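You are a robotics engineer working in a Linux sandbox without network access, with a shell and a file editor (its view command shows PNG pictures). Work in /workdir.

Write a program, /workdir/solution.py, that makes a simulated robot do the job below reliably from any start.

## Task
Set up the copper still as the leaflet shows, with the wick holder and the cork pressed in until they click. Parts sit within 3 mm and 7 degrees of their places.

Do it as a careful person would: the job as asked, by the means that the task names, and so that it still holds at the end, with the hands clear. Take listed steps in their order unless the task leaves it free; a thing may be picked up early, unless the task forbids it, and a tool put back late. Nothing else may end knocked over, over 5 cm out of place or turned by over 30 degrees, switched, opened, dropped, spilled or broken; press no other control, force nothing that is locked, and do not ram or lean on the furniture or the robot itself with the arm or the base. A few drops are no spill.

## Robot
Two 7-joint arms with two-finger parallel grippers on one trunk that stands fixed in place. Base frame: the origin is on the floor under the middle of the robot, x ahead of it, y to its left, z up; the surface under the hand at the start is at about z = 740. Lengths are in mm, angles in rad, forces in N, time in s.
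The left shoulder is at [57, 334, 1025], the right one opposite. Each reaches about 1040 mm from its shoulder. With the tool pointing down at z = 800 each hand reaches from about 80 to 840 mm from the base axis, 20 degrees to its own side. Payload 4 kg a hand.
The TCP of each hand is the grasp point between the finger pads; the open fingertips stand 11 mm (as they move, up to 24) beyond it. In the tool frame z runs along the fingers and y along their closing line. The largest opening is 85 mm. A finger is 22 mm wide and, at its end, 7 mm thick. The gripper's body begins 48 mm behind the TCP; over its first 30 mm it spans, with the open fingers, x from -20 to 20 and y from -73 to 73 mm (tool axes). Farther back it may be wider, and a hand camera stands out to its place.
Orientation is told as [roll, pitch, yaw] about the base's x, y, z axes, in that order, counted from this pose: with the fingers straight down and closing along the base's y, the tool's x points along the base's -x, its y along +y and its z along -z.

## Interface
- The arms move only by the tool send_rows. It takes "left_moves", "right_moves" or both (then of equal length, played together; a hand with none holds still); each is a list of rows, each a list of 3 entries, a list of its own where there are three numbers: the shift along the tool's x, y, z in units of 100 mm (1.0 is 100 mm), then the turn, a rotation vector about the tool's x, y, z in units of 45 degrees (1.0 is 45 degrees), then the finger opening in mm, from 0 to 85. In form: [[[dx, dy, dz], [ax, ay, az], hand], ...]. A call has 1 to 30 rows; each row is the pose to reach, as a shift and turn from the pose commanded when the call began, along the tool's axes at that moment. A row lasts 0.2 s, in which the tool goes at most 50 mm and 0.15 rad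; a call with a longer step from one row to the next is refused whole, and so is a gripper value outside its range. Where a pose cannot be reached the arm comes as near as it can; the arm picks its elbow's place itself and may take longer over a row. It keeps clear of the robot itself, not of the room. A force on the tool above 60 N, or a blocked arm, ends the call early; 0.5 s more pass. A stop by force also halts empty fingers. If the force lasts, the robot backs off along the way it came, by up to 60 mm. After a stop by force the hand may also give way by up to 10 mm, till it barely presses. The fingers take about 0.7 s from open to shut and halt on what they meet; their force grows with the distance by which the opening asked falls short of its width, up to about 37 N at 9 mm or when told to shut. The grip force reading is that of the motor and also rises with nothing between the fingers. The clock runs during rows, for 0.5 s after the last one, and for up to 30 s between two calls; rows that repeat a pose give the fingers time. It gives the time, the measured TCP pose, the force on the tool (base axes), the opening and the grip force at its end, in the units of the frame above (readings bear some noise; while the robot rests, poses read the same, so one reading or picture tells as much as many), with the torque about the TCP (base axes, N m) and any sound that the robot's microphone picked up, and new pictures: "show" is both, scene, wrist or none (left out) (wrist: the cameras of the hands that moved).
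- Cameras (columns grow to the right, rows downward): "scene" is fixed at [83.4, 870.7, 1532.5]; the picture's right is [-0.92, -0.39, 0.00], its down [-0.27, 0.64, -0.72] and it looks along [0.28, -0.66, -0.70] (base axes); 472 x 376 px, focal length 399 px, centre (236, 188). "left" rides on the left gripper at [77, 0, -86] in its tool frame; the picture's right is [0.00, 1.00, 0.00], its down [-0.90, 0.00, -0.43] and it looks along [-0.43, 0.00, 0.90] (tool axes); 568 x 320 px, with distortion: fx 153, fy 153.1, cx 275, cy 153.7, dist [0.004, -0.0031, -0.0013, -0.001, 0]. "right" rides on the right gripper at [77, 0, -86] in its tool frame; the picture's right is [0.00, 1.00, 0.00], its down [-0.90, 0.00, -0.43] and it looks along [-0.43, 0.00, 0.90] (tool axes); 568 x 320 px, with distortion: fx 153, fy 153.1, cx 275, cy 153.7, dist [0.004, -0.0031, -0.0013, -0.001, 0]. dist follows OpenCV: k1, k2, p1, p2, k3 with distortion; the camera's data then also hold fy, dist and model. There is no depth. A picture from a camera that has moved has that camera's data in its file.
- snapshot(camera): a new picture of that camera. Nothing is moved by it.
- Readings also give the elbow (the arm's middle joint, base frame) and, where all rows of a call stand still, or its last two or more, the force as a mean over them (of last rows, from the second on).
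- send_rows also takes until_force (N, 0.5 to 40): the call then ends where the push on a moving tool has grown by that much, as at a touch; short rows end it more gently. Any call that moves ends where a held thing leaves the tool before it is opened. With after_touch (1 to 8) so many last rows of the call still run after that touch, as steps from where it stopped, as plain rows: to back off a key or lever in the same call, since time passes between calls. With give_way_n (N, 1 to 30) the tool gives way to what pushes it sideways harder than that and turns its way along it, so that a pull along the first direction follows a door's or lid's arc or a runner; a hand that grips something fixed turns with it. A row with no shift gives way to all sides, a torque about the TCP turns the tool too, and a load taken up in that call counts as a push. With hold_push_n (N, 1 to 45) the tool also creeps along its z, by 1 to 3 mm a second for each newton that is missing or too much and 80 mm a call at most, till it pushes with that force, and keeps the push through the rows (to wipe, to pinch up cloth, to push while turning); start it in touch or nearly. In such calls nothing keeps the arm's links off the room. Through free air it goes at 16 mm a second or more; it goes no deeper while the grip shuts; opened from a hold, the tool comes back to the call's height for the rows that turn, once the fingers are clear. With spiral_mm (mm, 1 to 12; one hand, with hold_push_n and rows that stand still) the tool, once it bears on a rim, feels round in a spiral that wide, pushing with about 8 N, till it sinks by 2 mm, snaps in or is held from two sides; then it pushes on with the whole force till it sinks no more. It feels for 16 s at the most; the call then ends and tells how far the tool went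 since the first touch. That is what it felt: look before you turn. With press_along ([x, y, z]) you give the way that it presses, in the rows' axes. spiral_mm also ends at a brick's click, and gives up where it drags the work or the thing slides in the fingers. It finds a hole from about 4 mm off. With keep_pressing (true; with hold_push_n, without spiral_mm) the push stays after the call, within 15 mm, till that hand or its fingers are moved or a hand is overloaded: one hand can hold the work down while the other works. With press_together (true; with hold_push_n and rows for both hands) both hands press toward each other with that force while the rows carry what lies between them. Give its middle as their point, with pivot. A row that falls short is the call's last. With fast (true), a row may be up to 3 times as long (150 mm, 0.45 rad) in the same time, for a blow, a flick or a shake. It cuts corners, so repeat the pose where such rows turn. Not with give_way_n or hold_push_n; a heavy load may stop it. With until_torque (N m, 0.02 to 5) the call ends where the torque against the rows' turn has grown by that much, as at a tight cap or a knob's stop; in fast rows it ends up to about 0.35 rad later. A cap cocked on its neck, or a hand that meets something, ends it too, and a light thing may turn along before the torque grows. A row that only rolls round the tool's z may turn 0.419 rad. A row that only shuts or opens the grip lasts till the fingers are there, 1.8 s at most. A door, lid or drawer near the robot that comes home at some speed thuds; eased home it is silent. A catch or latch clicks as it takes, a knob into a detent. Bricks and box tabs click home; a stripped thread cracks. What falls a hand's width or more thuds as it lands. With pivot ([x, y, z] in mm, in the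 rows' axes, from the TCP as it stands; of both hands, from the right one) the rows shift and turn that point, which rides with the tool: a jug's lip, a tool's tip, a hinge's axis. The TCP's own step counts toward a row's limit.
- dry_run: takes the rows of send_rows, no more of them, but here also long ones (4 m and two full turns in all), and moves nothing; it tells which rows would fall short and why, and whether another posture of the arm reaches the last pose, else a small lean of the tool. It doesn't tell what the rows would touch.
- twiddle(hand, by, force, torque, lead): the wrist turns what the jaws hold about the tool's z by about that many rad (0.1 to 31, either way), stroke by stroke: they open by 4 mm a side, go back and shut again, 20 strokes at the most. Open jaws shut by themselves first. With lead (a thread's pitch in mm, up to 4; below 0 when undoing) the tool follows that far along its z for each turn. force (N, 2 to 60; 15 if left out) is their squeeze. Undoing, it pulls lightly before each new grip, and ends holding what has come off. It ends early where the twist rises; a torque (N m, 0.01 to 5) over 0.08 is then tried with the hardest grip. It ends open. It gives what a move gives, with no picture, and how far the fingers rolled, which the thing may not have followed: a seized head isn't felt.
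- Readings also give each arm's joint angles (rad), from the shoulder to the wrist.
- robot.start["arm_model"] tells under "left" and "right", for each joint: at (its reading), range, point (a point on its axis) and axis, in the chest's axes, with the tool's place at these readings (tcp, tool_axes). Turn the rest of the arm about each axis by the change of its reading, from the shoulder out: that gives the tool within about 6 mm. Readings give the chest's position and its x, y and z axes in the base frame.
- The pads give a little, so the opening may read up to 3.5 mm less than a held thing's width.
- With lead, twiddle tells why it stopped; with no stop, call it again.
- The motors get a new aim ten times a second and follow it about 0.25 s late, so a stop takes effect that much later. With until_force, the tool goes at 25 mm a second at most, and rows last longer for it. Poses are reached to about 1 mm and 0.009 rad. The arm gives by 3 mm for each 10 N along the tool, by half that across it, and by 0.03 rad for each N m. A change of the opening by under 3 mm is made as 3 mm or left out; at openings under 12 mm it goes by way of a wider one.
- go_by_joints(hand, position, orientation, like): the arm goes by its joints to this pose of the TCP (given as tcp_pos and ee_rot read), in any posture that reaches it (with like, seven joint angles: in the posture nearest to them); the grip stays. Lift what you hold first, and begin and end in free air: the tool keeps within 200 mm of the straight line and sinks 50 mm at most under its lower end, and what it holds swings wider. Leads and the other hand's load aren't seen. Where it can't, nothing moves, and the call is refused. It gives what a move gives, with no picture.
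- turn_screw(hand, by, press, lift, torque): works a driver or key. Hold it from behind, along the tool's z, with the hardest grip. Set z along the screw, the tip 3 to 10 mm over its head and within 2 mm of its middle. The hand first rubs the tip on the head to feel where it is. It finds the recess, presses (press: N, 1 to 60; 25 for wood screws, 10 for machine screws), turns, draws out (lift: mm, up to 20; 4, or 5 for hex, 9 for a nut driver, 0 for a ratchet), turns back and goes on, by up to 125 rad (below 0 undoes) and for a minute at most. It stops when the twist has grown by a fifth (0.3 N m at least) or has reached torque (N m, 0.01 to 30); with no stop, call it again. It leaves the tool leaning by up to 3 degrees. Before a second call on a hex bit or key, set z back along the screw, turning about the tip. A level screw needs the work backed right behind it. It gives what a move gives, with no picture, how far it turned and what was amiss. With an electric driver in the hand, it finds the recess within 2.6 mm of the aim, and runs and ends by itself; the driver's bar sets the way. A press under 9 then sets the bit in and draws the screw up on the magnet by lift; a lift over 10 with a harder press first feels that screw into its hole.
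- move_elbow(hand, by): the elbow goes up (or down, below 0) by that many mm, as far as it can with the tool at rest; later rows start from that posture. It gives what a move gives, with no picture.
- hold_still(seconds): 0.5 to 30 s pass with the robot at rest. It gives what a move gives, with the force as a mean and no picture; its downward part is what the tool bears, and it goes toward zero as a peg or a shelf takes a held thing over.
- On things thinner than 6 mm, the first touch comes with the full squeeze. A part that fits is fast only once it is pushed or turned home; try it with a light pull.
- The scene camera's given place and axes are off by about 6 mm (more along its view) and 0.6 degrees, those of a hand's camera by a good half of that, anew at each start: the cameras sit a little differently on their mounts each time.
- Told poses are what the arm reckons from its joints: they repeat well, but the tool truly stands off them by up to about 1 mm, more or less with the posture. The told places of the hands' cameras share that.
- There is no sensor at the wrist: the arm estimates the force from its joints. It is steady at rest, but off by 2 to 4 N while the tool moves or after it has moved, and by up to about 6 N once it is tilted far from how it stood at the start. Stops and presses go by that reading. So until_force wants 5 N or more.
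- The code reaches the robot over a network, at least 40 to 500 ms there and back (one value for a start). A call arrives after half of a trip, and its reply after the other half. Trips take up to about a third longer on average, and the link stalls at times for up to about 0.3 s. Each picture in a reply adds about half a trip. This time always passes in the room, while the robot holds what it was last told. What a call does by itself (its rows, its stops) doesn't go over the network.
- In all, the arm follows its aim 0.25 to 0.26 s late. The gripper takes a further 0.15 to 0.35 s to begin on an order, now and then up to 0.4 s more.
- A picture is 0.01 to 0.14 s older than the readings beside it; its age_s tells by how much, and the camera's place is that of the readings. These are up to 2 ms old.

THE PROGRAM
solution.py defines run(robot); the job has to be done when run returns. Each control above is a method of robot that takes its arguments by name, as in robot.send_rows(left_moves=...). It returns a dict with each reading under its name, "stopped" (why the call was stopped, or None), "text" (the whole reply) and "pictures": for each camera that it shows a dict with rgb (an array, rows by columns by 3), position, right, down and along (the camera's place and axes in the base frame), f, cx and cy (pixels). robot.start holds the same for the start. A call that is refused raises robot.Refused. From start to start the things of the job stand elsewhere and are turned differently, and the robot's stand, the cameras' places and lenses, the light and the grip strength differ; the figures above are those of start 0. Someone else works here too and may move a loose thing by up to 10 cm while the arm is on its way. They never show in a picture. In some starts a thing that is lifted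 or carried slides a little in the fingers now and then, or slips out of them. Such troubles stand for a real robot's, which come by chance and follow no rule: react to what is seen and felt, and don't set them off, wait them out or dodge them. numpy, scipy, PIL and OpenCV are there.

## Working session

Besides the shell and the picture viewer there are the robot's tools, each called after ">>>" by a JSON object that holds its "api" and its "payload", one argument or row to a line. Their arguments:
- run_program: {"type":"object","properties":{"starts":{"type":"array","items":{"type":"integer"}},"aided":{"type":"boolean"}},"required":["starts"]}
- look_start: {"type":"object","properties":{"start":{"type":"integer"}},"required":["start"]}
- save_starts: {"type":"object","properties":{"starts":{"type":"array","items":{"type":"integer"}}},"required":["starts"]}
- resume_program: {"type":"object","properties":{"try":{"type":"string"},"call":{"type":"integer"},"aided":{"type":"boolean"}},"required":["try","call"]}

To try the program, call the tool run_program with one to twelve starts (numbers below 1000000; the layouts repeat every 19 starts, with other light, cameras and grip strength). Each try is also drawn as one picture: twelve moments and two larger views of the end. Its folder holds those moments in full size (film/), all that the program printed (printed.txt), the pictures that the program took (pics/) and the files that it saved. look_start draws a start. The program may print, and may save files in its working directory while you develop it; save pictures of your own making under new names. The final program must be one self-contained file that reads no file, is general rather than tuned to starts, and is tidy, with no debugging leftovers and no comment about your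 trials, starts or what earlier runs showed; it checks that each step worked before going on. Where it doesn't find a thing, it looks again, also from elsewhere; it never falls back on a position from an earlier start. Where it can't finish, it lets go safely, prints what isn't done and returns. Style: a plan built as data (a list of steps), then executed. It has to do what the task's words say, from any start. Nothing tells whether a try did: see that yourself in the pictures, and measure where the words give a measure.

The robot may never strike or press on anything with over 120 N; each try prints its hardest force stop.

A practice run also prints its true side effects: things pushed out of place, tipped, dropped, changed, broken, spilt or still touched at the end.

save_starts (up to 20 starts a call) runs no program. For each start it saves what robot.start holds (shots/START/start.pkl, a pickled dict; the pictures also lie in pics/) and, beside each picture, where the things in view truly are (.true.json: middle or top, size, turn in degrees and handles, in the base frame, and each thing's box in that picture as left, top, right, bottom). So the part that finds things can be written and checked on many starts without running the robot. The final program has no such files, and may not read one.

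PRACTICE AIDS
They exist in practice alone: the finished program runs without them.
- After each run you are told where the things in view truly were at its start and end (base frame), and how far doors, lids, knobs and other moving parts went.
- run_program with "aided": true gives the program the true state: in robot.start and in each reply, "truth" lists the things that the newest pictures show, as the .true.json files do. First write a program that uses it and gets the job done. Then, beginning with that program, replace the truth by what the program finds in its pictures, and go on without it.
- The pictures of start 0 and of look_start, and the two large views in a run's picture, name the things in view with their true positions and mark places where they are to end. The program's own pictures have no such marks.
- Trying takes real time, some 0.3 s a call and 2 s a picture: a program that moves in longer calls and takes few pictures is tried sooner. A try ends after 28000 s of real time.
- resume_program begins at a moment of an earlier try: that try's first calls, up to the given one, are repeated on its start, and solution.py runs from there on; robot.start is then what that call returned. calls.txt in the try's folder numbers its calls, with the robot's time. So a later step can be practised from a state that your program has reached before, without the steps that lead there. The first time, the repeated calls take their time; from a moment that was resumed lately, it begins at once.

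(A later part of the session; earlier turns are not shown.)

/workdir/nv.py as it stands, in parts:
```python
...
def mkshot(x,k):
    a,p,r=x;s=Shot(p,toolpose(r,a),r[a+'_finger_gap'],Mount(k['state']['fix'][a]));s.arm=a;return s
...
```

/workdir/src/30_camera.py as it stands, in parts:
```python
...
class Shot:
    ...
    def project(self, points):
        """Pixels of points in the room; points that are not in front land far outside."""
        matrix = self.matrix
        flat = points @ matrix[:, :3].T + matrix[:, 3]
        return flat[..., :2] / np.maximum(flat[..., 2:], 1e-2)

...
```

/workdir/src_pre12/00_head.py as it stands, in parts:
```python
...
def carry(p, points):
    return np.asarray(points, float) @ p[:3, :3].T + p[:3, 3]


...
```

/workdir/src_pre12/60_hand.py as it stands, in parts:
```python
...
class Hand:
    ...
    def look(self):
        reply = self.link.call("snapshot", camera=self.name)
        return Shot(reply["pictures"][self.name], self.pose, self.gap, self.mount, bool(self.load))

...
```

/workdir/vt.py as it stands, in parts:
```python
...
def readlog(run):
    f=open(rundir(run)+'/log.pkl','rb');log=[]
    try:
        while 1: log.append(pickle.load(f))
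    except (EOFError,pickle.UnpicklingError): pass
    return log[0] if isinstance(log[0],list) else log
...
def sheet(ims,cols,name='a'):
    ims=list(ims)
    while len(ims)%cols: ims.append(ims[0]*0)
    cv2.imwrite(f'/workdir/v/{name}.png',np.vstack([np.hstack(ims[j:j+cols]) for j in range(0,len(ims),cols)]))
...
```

```bash
cd /workdir && export OMP_NUM_THREADS=1 OPENBLAS_NUM_THREADS=1; python3 cl.py 021_start394 360 436 | cut -c1-190; cat vt.py; cat src/45_kit.py | sed -n 1,106p
```

```text
360 send_r r 9 {'until_force': 9} [ 0.0  0.0 45.0] -> [ 671.5 -337.1  827.2] F [-0.9 -0.2 -1.6] g 74.0 t 715.2  []
361 send_r r 1 {} [0.0 0.0 0.0] -> [ 671.6 -337.0  827.7] F [-1.4  0.1  0.9] g 58.5 t 717.2  []
   # 361 grip [ 0.0 -0.3 -0.5] [ 0.1 -0.4 -1.0] gap 0.1 [-1.4  0.1  0.9]
   # 361 gripped
362 send_r r 3 {} [  0.0   0.0 -31.0] -> [ 671.1 -337.7  858.1] F [-0.6 -0.5 -2.8] g 58.5 t 718.6  []
364 send_r r 18 {} [ -87.8 -378.2 -104.0] -> [600.6 -32.3 997.0] F [-0.7 -0.9  0.4] g 0.0 t 723.1 stopped in row 14 (right hand): the held thin []
   # 364 TROUBLE the can slipped out of the fingers
365 send_r r 1 {} [  0.0  -0.0 -10.0] -> [ 600.6  -32.6 1007.3] F [-0.7 -0.4 -1.6] g 0.0 t 724.1  []
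366 go_by_ r 0 {}  -> [ 600.5  -32.5 1006.9] F [-0.6 -0.4 -1.4] g 0.0 t 725.2  []
367 send_r r 6 {} [-53.7 -33.4 108.6] -> [537.3 -33.0 898.5] F [-1.3 -1.6 -0.1] g 0.0 t 727.4  []
369 send_r r 3 {} [ 50.6 -61.5   7.7] -> [588.4  29.7 898.1] F [-1.0 -1.3 -0.8] g 0.0 t 729.2  []
371 send_r r 4 {} [-128.6   47.9  -19.4] -> [458.2 -18.4 899.2] F [ 0.1 -0.2  0.1] g 0.0 t 731.4  []
373 send_r r 3 {} [86.4 88.7 -5.8] -> [ 542.5 -107.2  917.2] F [ 0.4  0.1 -0.8] g 0.0 t 733.2  []
   # 374 seek can 0.42 [375.2   7.6 795.3] 90.0
375 send_r r 13 {} [-212.2  182.7 -132.4] -> [ 344.6 -290.6 1069.7] F [ 0.2  0.6 -0.9] g 0.0 t 741.3  []
376 go_by_ r 0 {}  -> [ 662.5 -246.6 1444.8] F [-1.5 -2.0 -1.9] g 0.0 t 745.0  []
377 go_by_ l 0 {}  -> [ 344.7  399.8 1070.0] F [1.9 0.7 0.0] g 73.2 t 748.5  []
378 send_r l 12 {} [390.3 -38.7 181.6] -> [385.1  10.3 888.1] F [ 0.6 -0.2  1.0] g 72.8 t 752.6  []
380 send_r l 12 {} [ 4.4 61.0 25.2] -> [376.3  71.0 863.7] F [1.6 0.4 1.6] g 72.8 t 757.0  []
381 go_by_ l 0 {}  -> [376.0  70.6 863.6] F [1.2 0.9 0.0] g 72.8 t 759.2  []
383 send_r l 15 {} [ 66.5   8.7 -14.5] -> [366.6   6.7 888.2] F [ 1.2  0.2 -0.2] g 72.8 t 763.5  []
   # 384 leaning 0.17 0.18
   # 384 examine can 0.17 [433.3  60.3 795.3] moved [58.0 52.7  0.0] tilt [ 90.0  90.0 122.0]
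385 send_r l 5 {} [ 174.4  -58.8 -128.0] -> [580.3  68.1 917.0] F [-0.7  0.3 -0.1] g 72.8 t 770.9  []
387 send_r l 6 {} [-124.9   -1.4   31.3] -> [453.5  69.3 898.5] F [ 2.5 -1.3  0.7] g 72.8 t 774.1  []
388 go_by_ l 0 {}  -> [453.2  69.4 898.8] F [ 1.3  0.0 -0.6] g 73.2 t 776.6  []
390 send_r l 5 {} [-182.0   12.2  -27.5] -> [269.4  57.7 899.2] F [ 2.2  0.6 -0.3] g 72.8 t 778.9  []
392 send_r l 5 {} [  25.2 -142.5  -15.1] -> [291.4 200.3 917.2] F [1.1 0.0 0.9] g 72.8 t 781.3  []
394 send_r l 5 {} [165.0  91.9   2.2] -> [480.1 202.6 898.8] F [0.0 0.5 0.0] g 73.2 t 783.6  []
396 send_r l 5 {} [190.0  62.3  28.7] -> [677.7 244.0 898.3] F [ 0.2 -0.1  0.5] g 73.2 t 785.9  []
398 send_r l 5 {} [  77.0 -159.7   11.6] -> [664.5 421.2 898.7] F [ 2.2 -1.3 -0.7] g 72.8 t 788.2  []
400 send_r l 5 {} [-116.2 -121.8  -17.6] -> [500.0 381.2 899.2] F [2.1 1.4 0.2] g 72.8 t 790.5  []
401 go_by_ l 0 {}  -> [500.7 380.8 898.7] F [ 0.5  0.8 -1.1] g 73.2 t 792.9  []
403 send_r l 5 {} [  15.2 -147.9    2.3] -> [351.8 396.4 898.6] F [1.3 0.1 0.3] g 72.8 t 795.2  []
405 send_r l 23 {} [  25.0   -3.6 -129.2] -> [ 346.5  398.7 1029.8] F [ 1.0 -0.7  0.6] g 72.8 t 801.1  []
406 send_r l 7 {} [ -0.5   0.5 -40.1] -> [ 345.3  399.5 1069.9] F [ 0.2  0.2 -0.8] g 73.2 t 803.3  []
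407 go_by_ l 0 {}  -> [ 650.8  476.2 1444.3] F [ 2.2 -0.5 -0.1] g 72.8 t 806.9  []
408 go_by_ r 0 {}  -> [ 345.2 -289.9 1070.4] F [ 1.7  0.4 -1.4] g 0.0 t 810.5  []
409 send_r r 8 {} [ 93.0 275.1 171.5] -> [ 619.6 -198.0  899.0] F [ 0.1  0.7 -1.3] g 0.0 t 813.7  []
411 send_r r 5 {} [ -57.6 -104.9   -8.7] -> [ 500.3 -195.6  898.8] F [-0.1 -0.1 -0.2] g 0.0 t 816.8  []
413 send_r r 5 {} [ -10.2 -144.6   -1.5] -> [ 355.0 -205.6  899.0] F [-0.6  0.3 -0.2] g 0.0 t 819.1  []
415 send_r r 4 {} [-167.6  -71.4  -25.3] -> [ 378.6 -388.2  898.0] F [0.6 1.2 0.0] g 0.0 t 821.4  []
417 send_r r 5 {} [-90.9 130.4 -13.7] -> [ 537.3 -402.3  898.2] F [-1.8 -1.1 -1.0] g 0.0 t 823.8  []
419 send_r r 5 {} [ 18.2 169.6   2.8] -> [ 706.8 -383.8  898.2] F [-2.1 -0.2 -2.0] g 0.0 t 826.9  []
421 send_r r 9 {} [-146.9   -8.7  -22.2] -> [ 625.8 -508.1  898.3] F [ 0.4  0.1 -0.8] g 0.0 t 830.7  []
423 send_r r 3 {} [-134.2   11.3  -20.3] -> [ 489.3 -519.3  898.0] F [-1.6 -1.2 -1.3] g 0.0 t 832.6  []
425 send_r r 5 {} [-200.2   -3.6  -49.1] -> [ 283.8 -516.1  916.7] F [ 0.0 -0.5  0.1] g 0.0 t 834.9  []
426 go_by_ r 0 {}  -> [ 284.3 -515.6  916.7] F [-1.0  0.0 -0.6] g 0.0 t 837.4  []
   # 427 seek can 0.22 [ 672.7 -175.3  787.0] 0.0
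428 send_r r 22 {} [ 402.0 -334.1   -2.6] -> [ 684.4 -181.9  879.5] F [-0.1 -0.7 -0.6] g 0.0 t 852.0  []
430 send_r r 11 {} [ -6.3 -82.1   8.7] -> [ 651.9 -258.8  874.5] F [-1.3  0.1 -0.2] g 0.0 t 855.5  []
432 send_r r 13 {} [ 86.2 -40.1  -5.6] -> [ 633.8 -165.2  871.1] F [-1.4  0.4 -1.8] g 0.0 t 859.5  []
   # 433 leaning 0.49 0.68
   # 433 examine can 0.68 [ 690.2 -199.9  769.0] moved [ 17.5 -24.6 -18.0] tilt [ 0.0 89.0 89.0]
434 send_r r 18 {} [-271.9  198.1 -159.7] -> [ 344.7 -290.5 1069.8] F [ 0.4 -0.3 -0.5] g 0.0 t 868.8  []
435 go_by_ r 0 {}  -> [ 662.8 -247.7 1444.4] F [-0.5 -1.2 -1.6] g 0.0 t 872.5  []
436 go_by_ l 0 {}  -> [ 345.0  399.4 1069.6] F [1.3 0.2 1.4] g 72.8 t 876.1  []
import pickle,glob,sys,time
import numpy as np
np.set_printoptions(precision=2,suppress=True,linewidth=160)
for f in sorted(glob.glob('/workdir/src/[0-9]*.py')): exec(compile(open(f).read(),f,'exec'))
def toolpose(r,n): return pose(r[n+'_tcp_pos'],Rotation.from_euler('xyz',r[n+'_ee_rot']).as_matrix()@np.diag([-1.,1,-1]))
def rundir(run): return (glob.glob(f'/workdir/runs/{run}')+glob.glob(f'/workdir/runs/{run}_*'))[0]
def readlog(run):
    f=open(rundir(run)+'/log.pkl','rb');log=[]
    try:
        while 1: log.append(pickle.load(f))
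    except (EOFError,pickle.UnpicklingError): pass
    return log[0] if isinstance(log[0],list) else log
def load(run):
    log=readlog(run);M={'left':Mount(),'right':Mount()};S=[]
    for i,(n,k,r) in enumerate(log):
        for a,p in r.get('pictures',{}).items():
            if a in M:
                s=Shot(p,toolpose(r,a),r[a+'_finger_gap'],M[a]);s.tag=r.get('tag','');s.arm=a;s.gap=r[a+'_finger_gap'];s.reply=r;s.i=i;S.append(s)
    return S,M,log
def overlay(shot,items,centre=None,size=60,out=420,gain=1.0):
    c=shot.project(carry(items[0][1],items[0][0].middle) if centre is None else np.array(centre,float))
    k=out/size;A=np.array([[k,0,out/2-k*c[0]],[0,k,out/2-k*c[1]]])
    im=cv2.warpAffine(shot.rgb[...,::-1],A,(out,out),flags=cv2.INTER_CUBIC)
    im=np.clip(255*(im/255.)**0.75*gain,0,255).astype('u1')
    for sh,pl in items:
        e=carry(inverse(pl),shot.eye)
        P,_,w=sh.outline(e,pl[2,:3],np.linalg.norm(e-sh.middle)/153/k*7)
        for (u,v),q in zip(shot.project(carry(pl,P))@A[:,:2].T+A[:,2],w):
            if abs(u)<5000 and abs(v)<5000: cv2.circle(im,(int(u*8),int(v*8)),7,(255,255,0) if q>.5 else (255,0,255),-1,cv2.LINE_AA,3)
    return im
def sheet(ims,cols,name='a'):
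    ims=list(ims)
    while len(ims)%cols: ims.append(ims[0]*0)
    cv2.imwrite(f'/workdir/v/{name}.png',np.vstack([np.hstack(ims[j:j+cols]) for j in range(0,len(ims),cols)]))
def note(*a,**k): pass
def said(r): return ''
def OFFSET(): return np.zeros(3)


# ---------------------------------------------------------------- the parts

def tipped(shape, tilt, roll=0.0):
    """The pose of a shape that touches a flat top and is turned about x by a tilt, then about y by a roll."""
    rotation = turn([0, roll, 0]) @ turn([tilt, 0, 0])
    return pose(-UP * (shape.points @ rotation[2]).min(), rotation)


def resting_tilts(shape):
    """The tilts at which a shape can rest on a flat top, from 0 on, and the one from which it falls back to 0."""
    points, middle = shape.points[:, 1:], shape.centre[1:]
    is_round = len(shape.lathes) == 1 or shape is COIL
    if is_round:
        profile = np.c_[np.hypot(*shape.points[:, :2].T), points[:, 1]]
        points, middle = np.vstack([profile, profile * (-1, 1)]), middle * (0, 1)
    tilts = np.radians(np.arange(0, 360, 2))
    heights = ((middle - points) @ [np.sin(tilts), np.cos(tilts)]).max(0)
    rests = (np.roll(heights, 1) > heights) & (heights <= np.roll(heights, -1)) & ((tilts < 3.15) | (not is_round))
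    return tilts[rests], tilts[np.argmax(np.diff(heights) < 0)]


def is_steady(shape, tilt):
    """Whether a shape that rests at this tilt comes back from a good nudge to any side."""
    heights = [carry(tipped(shape, tilt + more, roll), shape.centre)[2]
               for more, roll in ((0, 0), (-0.4, 0), (0.4, 0), (0, -0.4), (0, 0.4))]
    return min(heights) > heights[0] - 0.4


@dataclass(frozen=True)
class Grip:
    """A line on a part along which the pads can take it, the part's width there, and how much of the line
    they have to touch.  The fingers come along the part's -z and close along its y, or else along these axes
    turned by a rotation vector.  leans: they may also come at a slant about the line that they close along.
    doubt: what it costs to trust the grip."""
    width: float
    start: tuple
    end: tuple
    turned: tuple = (0, 0, 0)
    leans: bool = True
    least: float = 5.0
    doubt: float = 0.0


def round_grip(width, low, high, least=5.0, doubt=0.0):
    return Grip(width, (0, 0, low), (0, 0, high), least=least, doubt=doubt)


def flat_grip(low, high, inner, outer):
    """On two faces that are square to the part's axis."""
    return Grip(high - low, (0, -inner, (low + high) / 2), (0, -outer, (low + high) / 2), (np.pi / 2, 0, 0), False)


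class Kind:
    """A sort of part.  period: the turn about its own axis after which it looks the same (0 for any).
    topples: it is as likely to lie as to stand.  reversible: it is the same upside down.
    wide: its joints lie far out from where it is held."""

    def __init__(self, shape, *grips, period=0.0, topples=False, reversible=False, wide=False):
        tilts, self.brink = resting_tilts(shape)
        self.shape, self.grips, self.period, self.wide, self.stands = shape, grips, period, wide, self.brink > 0.28
        self.reversible, tilts = reversible, tilts[(tilts < 1.6) | (not reversible)]
        self.rests = [tipped(shape, tilt) for tilt in tilts]
        self.steady = [tipped(shape, tilt) for tilt in tilts if is_steady(shape, tilt)]
        self.usual = [rest for rest in self.rests if tilt_of(rest) < (1.7 if topples else 0.1)]

    def period_at(self, rest):
        return self.period if abs(rest[2, 2]) > 0.99 else WHOLE


THIRD, WHOLE = 2 * np.pi / 3, 2 * np.pi
LEGS = ["first leg", "second leg", "third leg"]
RACKS = {"leg rack": (LEG_RACK, {name: (x, 0, 14) for name, x in zip(LEGS, (-47, 0, 47))}),
         "pipe rack": (PIPE_RACK, {"pipe": (0, 0, 21)})}
KINDS = {
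    "boiler": Kind(BOILER, round_grip(58, 53, 69), round_grip(76, 0, 7)),
    "dome": Kind(DOME, round_grip(20.8, 47, 60), round_grip(51, 0, 10), round_grip(70, 22, 26, 3)),
    "can": Kind(CAN, round_grip(58.4, 8, 94)),
    "column": Kind(COLUMN, round_grip(58, 10, 56)),
    "trivet": Kind(TRIVET, *[Grip(6.2, *map(tuple, carry(pose(yaw=yaw), [(0, -41.6, 0), (0, -41.6, 11.7)])), (0, 0, yaw))
                             for yaw in (0, -0.45, 0.45)], period=THIRD, reversible=True, wide=True),
    "tripod": Kind(TRIPOD, Grip(56.4, (0, 0, 81), (0, 0, 92), (0, 0, np.pi / 2)),
                   Grip(7.6, (0, 38, 0), (0, 38, 19), (0, 0, np.pi / 2), least=12), period=THIRD, wide=True),
    "basket": Kind(BASKET, round_grip(12, 25, 46), round_grip(46.6, 0, 25)),
    "flask": Kind(FLASK, round_grip(34, 0, 32), round_grip(18, 42, 50)),
    "lid": Kind(LID, round_grip(27.6, 8.5, 19.5), round_grip(51, 0, 6), round_grip(59, 6, 8.5, 2)),
    "lamp": Kind(LAMP, round_grip(44, 0, 13), round_grip(20.4, 19, 27)),
    "sieve": Kind(SIEVE, round_grip(12, 4, 17), round_grip(50.6, 0, 4, 3)),
    "coil": Kind(COIL, round_grip(17.8, 93, 121, 20), round_grip(42, 48, 78, 18), round_grip(7, 0, 22, 16, 6), topples=True),
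    "funnel": Kind(FUNNEL, round_grip(34, 24, 33), round_grip(8, 0, 12), topples=True),
    "thermometer": Kind(THERMOMETER, round_grip(29.4, 22, 32), flat_grip(22, 32, 3, 14.7), topples=True),
    "wick holder": Kind(WICK, round_grip(18, 8, 18), flat_grip(0, 25, -3.9, 3.9), topples=True),
    "cork": Kind(CORK, round_grip(18.8, 9, 22), flat_grip(0, 22, -5.2, 5.2), topples=True)}
LOOSE = list(KINDS)
KINDS.update(dict.fromkeys(LEGS, Kind(LEG, round_grip(14.8, 12, 52), flat_grip(0, 64, -3.3, 3.3), reversible=True)),
             pipe=Kind(PIPE, *[Grip(10, (-34, 0, 45), (0, 0, 48.2), (roll, 0, 0)) for roll in (0, -0.3, 0.3)],
                       *[Grip(10, (27, 0, 45.9), (49, 0, 44.1), tuple(turn_vector(turn([0, 0.083, 0]) @ turn([roll, 0, 0]))),
                              least=14) for roll in np.r_[-7:-1, 2:9] * np.pi / 8], period=WHOLE))


def racked(name, gone=()):
    """A rack with the parts that stand in it, taken as one thing."""
    rack, parts = RACKS[name]
    return Kind(joined((rack, (0, 0, 0)), *[(KINDS[part].shape, at) for part, at in parts.items() if part not in gone]),
                period=WHOLE)
```

```bash
cd /workdir && export OMP_NUM_THREADS=1 OPENBLAS_NUM_THREADS=1; cat > t113.py <<'E'
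from nv import *
log=readlog('021_start394');n=0;P={};st=None
for name,k,r in log:
    if name=='note':
        if k['state'] and n<=433: st=k
        continue
    n+=name!='start'
    if name=='snapshot': P[n]=(k['camera'],r['pictures'][k['camera']],r)
L=st['state']['things']['leaflet'];print(L)
ims=[]
for n in (350,358,370,374,410,420,429,433):
    n=min(P,key=lambda m:abs(m-n));s=mkshot(P[n],st)
    im=s.rgb[...,::-1].copy()
    rim=carry(L,np.array([(0,y,0) for y in range(-210,211,10)],float))
    for u,v in s.project(rim):
        if abs(u)<2000 and abs(v)<2000: cv2.circle(im,(int(u),int(v)),1,(255,0,255),-1)
    cv2.putText(im,str(n),(2,14),0,.5,(0,0,255));ims.append(im)
sheet(ims,3)
E
python3 t113.py; grep -n "LEAFLET" src/20_models.py; cat runs/021_start394/printed.txt | tail -5; ls runs/021_start394
```

```text
[[  0.51   0.07  -0.86 699.95]
 [ -0.03   1.     0.06 -17.29]
 [  0.86   0.     0.51 750.  ]
 [  0.     0.     0.     1.  ]]
40:LEAFLET = Shape(Block((0, -210, -220), (302, 210, 0), HOLE))
41:LEAFLET_FOOT = Shape(Block((0, -210, -1), (110, 210, 0), STEEL))
42:LEAFLET_REST = pose((0, 0, 10), turn([0, -1.04, 0]))
427 seek can 0.22 [ 672.7 -175.3  787.0] 0.0
480 TROUBLE not found can
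571 TROUBLE not found can
Given up, as the can is not to be found. Not fitted: can, sieve, coil, column, lid, basket, dome, pipe, cork, thermometer
575 END fitted 10 cpu 129 t 1170.2
calls.txt
film
film.png
log.pkl
notes.txt
pics
printed.txt
solution.py
```

View /workdir/v/a.png

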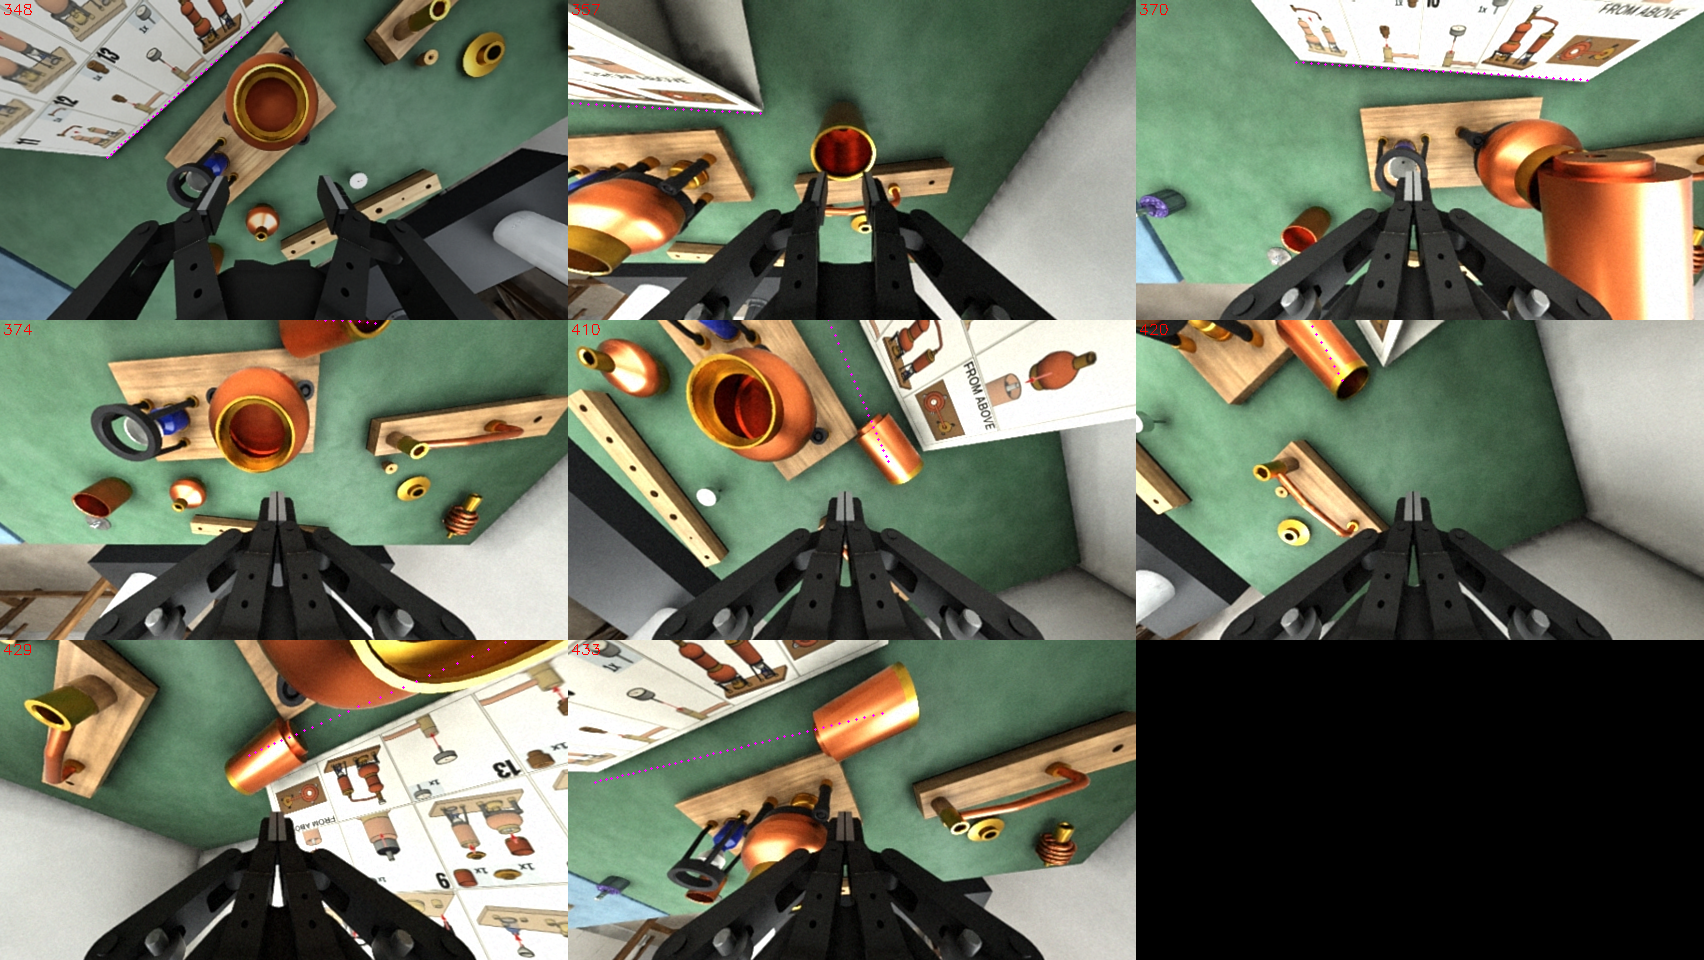

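```bash
cd /workdir && export OMP_NUM_THREADS=1 OPENBLAS_NUM_THREADS=1; sed -i 's/for n in (350,358,370,374,410,420,429,433)/for n in (363,368,370,372,374,379)/' t113.py; python3 t113.py >/dev/null
```

```text
(no output)
```

View /workdir/v/a.png

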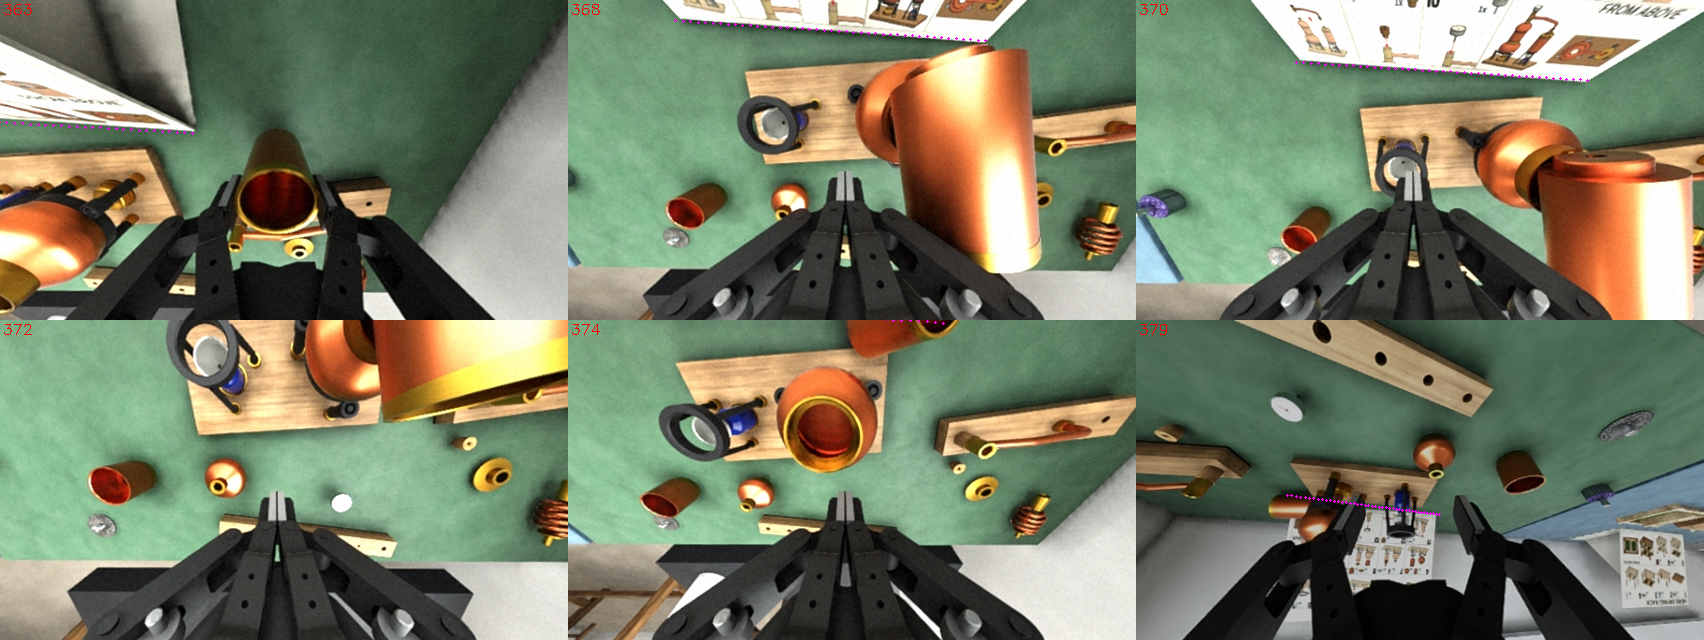

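```bash
cd /workdir && export OMP_NUM_THREADS=1 OPENBLAS_NUM_THREADS=1; cat t106.py; python3 t106.py | cut -c1-220
```

```text
# all slip-outs: time since the grip, place, what was found
from vt import *
import re
for d in sorted(glob.glob('runs/01[6-9]_*')+glob.glob('runs/02*')):
    T=open(d+'/notes.txt').read()
    if 'slipped out' not in T: continue
    log=readlog(d[5:]);n=0;tg=None;last=None;L=T.split('\n')
    for name,k,r in log:
        if name!='note':
            n+=name!='start'
            if 't' in r: last=r
            if 'left the tool' in (r.get('stopped') or ''): ev=(n,r,k)
            continue
        if k['what']=='gripped': tg=last['t'];ng=n;h=list(k['state']['loads'])[-1];p0=np.array(last[h+'_tcp_pos'])
        if 'slipped out' in k['line']:
            part=re.search('the (.*) slipped',k['line'])[1];p=np.array(last[h+'_tcp_pos']);st=next(s for s in PLAN if s.part==part)
            goal=carry(k['state']['things']['board'],st.seat)
            ex=[l for l in L if l and int(l.split()[0])>n and ' examine '+part in l][:1]
            print(d[5:8],d[14:],part,'call+',n-ng,'dt',round(last['t']-tg,1),'from start',np.linalg.norm((p-p0)[:2]).round(),'up',(p-p0)[2].round(),'to goal',np.linalg.norm((p-goal)[:2]).round(),'|',re.sub(r'.*examine \D*','',ex[0])[:26] if ex else '', re.sub('.*tilt','',ex[0]) if ex else '','|',re.search(r'fitted \d+',T)[0] if 'END fitted' in T else '')
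016 100 wick holder call+ 3 dt 4.6 from start 141.0 up 71.0 to goal 111.0 |   | fitted 20
016 105 wick holder call+ 1 dt 1.4 from start 1.0 up 30.0 to goal 250.0 |   | fitted 12
016 108 tripod call+ 3 dt 3.4 from start 0.0 up 159.0 to goal 267.0 |   | fitted 8
016 110 dome call+ 1 dt 1.5 from start 1.0 up 46.0 to goal 164.0 |   | fitted 16
016 95 second leg call+ 1 dt 1.4 from start 2.0 up 39.0 to goal 353.0 |   | fitted 5
017 201 lid call+ 1 dt 1.4 from start 0.0 up 41.0 to goal 428.0 | 0.76 [ 313.3 -216.0  749.8  [0.0 0.0 0.0] | fitted 20
017 205 trivet call+ 3 dt 3.4 from start 56.0 up 108.0 to goal 340.0 | 0.62 [690.7 351.2 745.9] m  [0.0 0.0 0.0] | fitted 20
017 205 trivet call+ 3 dt 3.1 from start 1.0 up 108.0 to goal 396.0 | 0.59 [695.7 374.8 745.9] m  [0.0 0.0 0.0] | fitted 20
017 205 sieve call+ 3 dt 4.5 from start 141.0 up 168.0 to goal 315.0 | 0.74 [470.2 363.1 748.5] m  [0.0 0.0 0.0] | fitted 20
017 205 coil call+ 1 dt 1.4 from start 1.0 up 35.0 to goal 473.0 | 0.6 [ 763.1 -560.4  760.5]  [90.0 90.0  1.0] | fitted 20
017 205 lid call+ 3 dt 5.6 from start 213.0 up 110.0 to goal 216.0 | 0.76 [ 560.0 -364.9  749.8  [0.0 0.0 0.0] | fitted 20
017 207 trivet call+ 3 dt 3.2 from start 0.0 up 107.0 to goal 397.0 | 0.65 [661.4 368.9 745.9] m  [0.0 0.0 0.0] | fitted 12
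017 207 trivet call+ 1 dt 1.7 from start 0.0 up 31.0 to goal 397.0 | 0.64 [656.7 356.2 745.9] m  [0.0 0.0 0.0] | fitted 12
017 207 can call+ 3 dt 4.0 from start 46.0 up 144.0 to goal 332.0 | 0.64 [ 304.5 -527.8  769.3  [90.0 90.0  1.0] | fitted 12
017 207 coil call+ 1 dt 1.2 from start 1.0 up 32.0 to goal 241.0 | 0.5 [ 647.3 -278.1  760.5]  [90.0 90.0  0.0] | fitted 12
018 300 lamp call+ 4 dt 5.2 from start 0.0 up 38.0 to goal 246.0 | 0.63 [408.9 209.4 756.6] m  [134.0 134.0   1.0] | fitted 17
018 300 first leg call+ 6 dt 8.4 from start 249.0 up 77.0 to goal 0.0 | 0.57 [644.0  20.0 796.1] m  [ 0.0 12.0 12.0] | fitted 17
018 300 basket call+ 4 dt 5.0 from start 1.0 up 20.0 to goal 291.0 | 0.68 [445.5 273.5 763.0] m  [0.0 0.0 0.0] | fitted 17
018 300 pipe call+ 6 dt 8.4 from start 158.0 up 214.0 to goal 179.0 | 0.51 [ 678.6 -221.8  750.1  [90.0 90.0  0.0] | fitted 17
018 301 flask call+ 6 dt 7.0 from start 1.0 up 121.0 to goal 294.0 | 0.74 [ 598.8 -275.4  765.0  [0.0 0.0 0.0] | fitted 20
018 301 tripod call+ 6 dt 8.4 from start 57.0 up 116.0 to goal 117.0 | 0.61 [555.6 -88.7 786.0] m  [0.0 0.0 0.0] | fitted 20
018 301 can call+ 6 dt 6.8 from start 0.0 up 99.0 to goal 435.0 | 0.56 [ 593.4 -496.8  769.3  [90.0 90.0  1.0] | fitted 20
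018 301 dome call+ 6 dt 6.4 from start 1.0 up 127.0 to goal 273.0 | 0.73 [434.0 376.7 770.0] m  [0.0 0.0 0.0] | fitted 20
018 301 cork call+ 6 dt 7.9 from start 163.0 up 162.0 to goal 297.0 | 0.6 [ 519.7 -109.7  749.4]  [90.0 90.0  1.0] | fitted 20
018 302 trivet call+ 6 dt 9.5 from start 286.0 up 108.0 to goal 37.0 | 0.36 [562.2 100.3 745.9] m  [0.0 0.0 0.0] | fitted 7
018 303 wick holder call+ 6 dt 8.5 from start 49.0 up 60.0 to goal 270.0 | 0.7 [285.0 185.4 749.0] mo  [90.0 90.0  0.0] | fitted 20
018 303 boiler call+ 6 dt 7.5 from start 0.0 up 108.0 to goal 188.0 | 0.75 [576.4 231.2 774.5] m  [0.0 0.0 0.0] | fitted 20
018 303 coil call+ 6 dt 9.4 from start 237.0 up 203.0 to goal 292.0 | 0.6 [ 510.7 -438.3  760.5]  [90.0 90.0  0.0] | fitted 20
018 303 lid call+ 6 dt 8.1 from start 0.0 up 242.0 to goal 345.0 | 0.66 [ 392.0 -464.9  749.8  [180.0 180.0   0.0] | fitted 20
018 303 cork call+ 6 dt 7.9 from start 0.0 up 256.0 to goal 136.0 | 0.55 [397.2 -36.0 749.4] m  [90.0 90.0  0.0] | fitted 20
018 304 lamp call+ 6 dt 8.2 from start 310.0 up 91.0 to goal 242.0 | 0.49 [529.6 286.4 756.6] m  [ 90.0 134.0 136.0] | fitted 17
018 304 wick holder call+ 3 dt 3.1 from start 104.0 up 49.0 to goal 117.0 | 0.72 [407.8 171.1 752.5] m  [0.0 0.0 0.0] | fitted 17
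018 304 trivet call+ 3 dt 3.0 from start 0.0 up 133.0 to goal 438.0 | 0.59 [607.0 520.9 745.9] m  [0.0 0.0 0.0] | fitted 17
018 304 trivet call+ 1 dt 1.4 from start 1.0 up 30.0 to goal 425.0 | 0.6 [596.0 509.1 745.9] mo  [0.0 0.0 0.0] | fitted 17
018 304 can call+ 6 dt 8.5 from start 67.0 up 179.0 to goal 368.0 | 0.68 [330.9 -56.9 769.3] m  [90.0 90.0  0.0] | fitted 17
018 304 sieve call+ 6 dt 8.5 from start 239.0 up 171.0 to goal 134.0 | 0.72 [423.3 127.1 748.5] m  [0.0 0.0 0.0] | fitted 17
018 304 basket call+ 6 dt 10.4 from start 181.0 up 250.0 to goal 300.0 | 0.7 [434.5 516.1 763.0] mo  [0.0 0.0 0.0] | fitted 17
018 304 dome call+ 1 dt 1.3 from start 0.0 up 30.0 to goal 517.0 | 0.78 [296.2 512.3 770.0] m  [0.0 0.0 0.0] | fitted 17
018 304 dome call+ 1 dt 1.3 from start 0.0 up 31.0 to goal 517.0 | 0.77 [296.7 511.8 770.0] m  [0.0 0.0 0.0] | fitted 17
018 304 pipe call+ 6 dt 7.8 from start 0.0 up 282.0 to goal 272.0 | 0.58 [ 473.8 -177.1  750.1  [90.0 90.0  0.0] | fitted 17
018 305 flask call+ 6 dt 8.6 from start 101.0 up 58.0 to goal 137.0 | 0.03 [294.5 593.5 765.0] m  [90.0  0.0 90.0] | fitted 1
018 306 funnel call+ 6 dt 11.4 from start 319.0 up 127.0 to goal 105.0 | 0.27 [ 296.7 -376.8  751.5  [ 0.0 62.0 62.0] | fitted 3
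018 307 trivet call+ 6 dt 9.5 from start 374.0 up 108.0 to goal 15.0 |   | fitted 7
019 308 coil call+ 1 dt 2.0 from start 1.0 up 61.0 to goal 122.0 | 0.57 [529.9 -85.7 760.5] m  [90.0 90.0  0.0] | fitted 17
019 308 pipe call+ 6 dt 8.6 from start 42.0 up 237.0 to goal 207.0 | 0.52 [471.3 -69.8 750.1] m  [90.0 90.0  4.0] | fitted 17
019 309 lamp call+ 1 dt 1.3 from start 0.0 up 30.0 to goal 342.0 | 0.72 [402.7 197.2 753.5] m  [0.0 0.0 0.0] | fitted 3
019 309 funnel call+ 6 dt 8.8 from start 203.0 up 92.0 to goal 137.0 | 0.5 [ 518.1 -174.4  750.1]  [ 0.0 32.0 32.0] | fitted 3
019 310 wick holder call+ 5 dt 13.1 from start 173.0 up 32.0 to goal 412.0 | 0.67 [434.4 450.9 749.0] m  [90.0 90.0  4.0] | fitted 12
019 310 trivet call+ 6 dt 6.2 from start 0.0 up 82.0 to goal 446.0 | 0.59 [662.8 461.0 745.9] m  [0.0 0.0 0.0] | fitted 12
019 310 coil call+ 3 dt 4.0 from start 81.0 up 47.0 to goal 355.0 | 0.14 [ 623.1 -170.7  796.0  [ 90.0 108.0 143.0] | fitted 12
019 311 sieve call+ 3 dt 5.4 from start 330.0 up 184.0 to goal 10.0 | 0.65 [442.6 186.5 750.4] m  [146.0 146.0   0.0] | fitted 17
019 311 coil call+ 6 dt 7.2 from start 99.0 up 142.0 to goal 220.0 | 0.6 [ 492.9 -185.2  760.5]  [90.0 90.0  1.0] | fitted 17
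019 311 pipe call+ 5 dt 5.9 from start 1.0 up 81.0 to goal 247.0 | 0.45 [ 578.4 -244.9  792.2  [ 0.0 18.0 18.0] | fitted 17
019 312 tripod call+ 3 dt 5.3 from start 138.0 up 114.0 to goal 1.0 | 0.5 [624.5  14.2 803.7] mo  [0.0 0.0 0.0] | fitted 17
019 312 boiler call+ 4 dt 6.0 from start 1.0 up 30.0 to goal 215.0 | 0.77 [708.7 335.4 774.5] m  [0.0 0.0 0.0] | fitted 17
019 312 basket call+ 3 dt 5.8 from start 222.0 up 215.0 to goal 232.0 | 0.67 [580.9 415.3 763.0] m  [0.0 0.0 0.0] | fitted 17
019 312 pipe call+ 6 dt 8.5 from start 0.0 up 242.0 to goal 269.0 | 0.32 [ 722.8 -144.3  780.6  [90.0 90.0  2.0] | fitted 17
019 313 column call+ 6 dt 7.4 from start 0.0 up 184.0 to goal 407.0 | 0.72 [455.2 442.5 769.0] m  [90.0 90.0  0.0] | fitted 17
019 313 pipe call+ 6 dt 8.3 from start 63.0 up 237.0 to goal 182.0 | 0.37 [ 604.4 -151.9  750.1  [90.0 90.0  3.0] | fitted 17
019 314 pipe call+ 6 dt 9.4 from start 0.0 up 216.0 to goal 294.0 | 0.53 [ 769.0 -367.1  790.1  [  0.0 101.0 101.0] | fitted 17
019 315 second leg call+ 6 dt 7.9 from start 143.0 up 77.0 to goal 0.0 | 0.45 [422.1  93.0 792.0] m  [0.0 0.0 0.0] | fitted 17
019 315 pipe call+ 6 dt 8.9 from start 179.0 up 276.0 to goal 41.0 | 0.47 [589.7  77.5 767.8] m  [90.0 90.0  0.0] | fitted 17
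019 315 pipe call+ 4 dt 10.1 from start 165.0 up 123.0 to goal 60.0 |   | fitted 17
020 382 boiler call+ 1 dt 1.6 from start 0.0 up 30.0 to goal 179.0 | 0.76 [638.6 251.1 774.5] m  [0.0 0.0 0.0] | fitted 20
020 383 third leg call+ 3 dt 3.7 from start 8.0 up 38.0 to goal 118.0 | 0.64 [399.2 117.2 786.0] m  [0.0 0.0 0.0] | fitted 20
020 383 coil call+ 3 dt 5.8 from start 180.0 up 216.0 to goal 213.0 | 0.55 [ 558.3 -299.8  760.5  [90.0 90.0  2.0] | fitted 20
020 386 coil call+ 1 dt 1.7 from start 1.0 up 51.0 to goal 434.0 | 0.04 [ 572.3 -368.5  760.5  [ 90.0  90.0 180.0] | fitted 12
020 387 column call+ 1 dt 2.5 from start 0.0 up 62.0 to goal 283.0 | 0.74 [361.4 300.2 769.0] m  [90.0 90.0  0.0] | fitted 20
020 388 can call+ 3 dt 3.6 from start 42.0 up 144.0 to goal 217.0 | 0.72 [ 647.9 -251.4  787.0  [0.0 0.0 0.0] | fitted 20
020 388 coil call+ 1 dt 1.4 from start 1.0 up 49.0 to goal 271.0 | 0.67 [ 539.3 -273.2  760.5  [90.0 90.0  2.0] | fitted 20
020 388 lid call+ 3 dt 6.1 from start 209.0 up 252.0 to goal 209.0 | 0.73 [ 547.0 -214.1  749.8  [0.0 0.0 0.0] | fitted 20
021 389 sieve call+ 3 dt 6.1 from start 263.0 up 168.0 to goal 0.0 | 0.45 [594.1  68.3 882.4] m  [ 0.0 61.0 61.0] | fitted 11
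021 391 column call+ 3 dt 4.3 from start 3.0 up 185.0 to goal 148.0 | 0.69 [464.5 266.7 768.0] m  [0.0 0.0 0.0] | fitted 20
021 391 dome call+ 3 dt 6.0 from start 284.0 up 226.0 to goal 175.0 | 0.74 [448.7 358.2 770.0] m  [0.0 0.0 0.0] | fitted 20
021 394 can call+ 3 dt 5.9 from start 313.0 up 169.0 to goal 75.0 | 0.17 [433.3  60.3 795.3] m  [ 90.0  90.0 122.0] | fitted 10
021 396 can call+ 1 dt 1.6 from start 0.0 up 30.0 to goal 436.0 | 0.64 [ 654.2 -434.7  787.0  [0.0 0.0 0.0] | fitted 20
```

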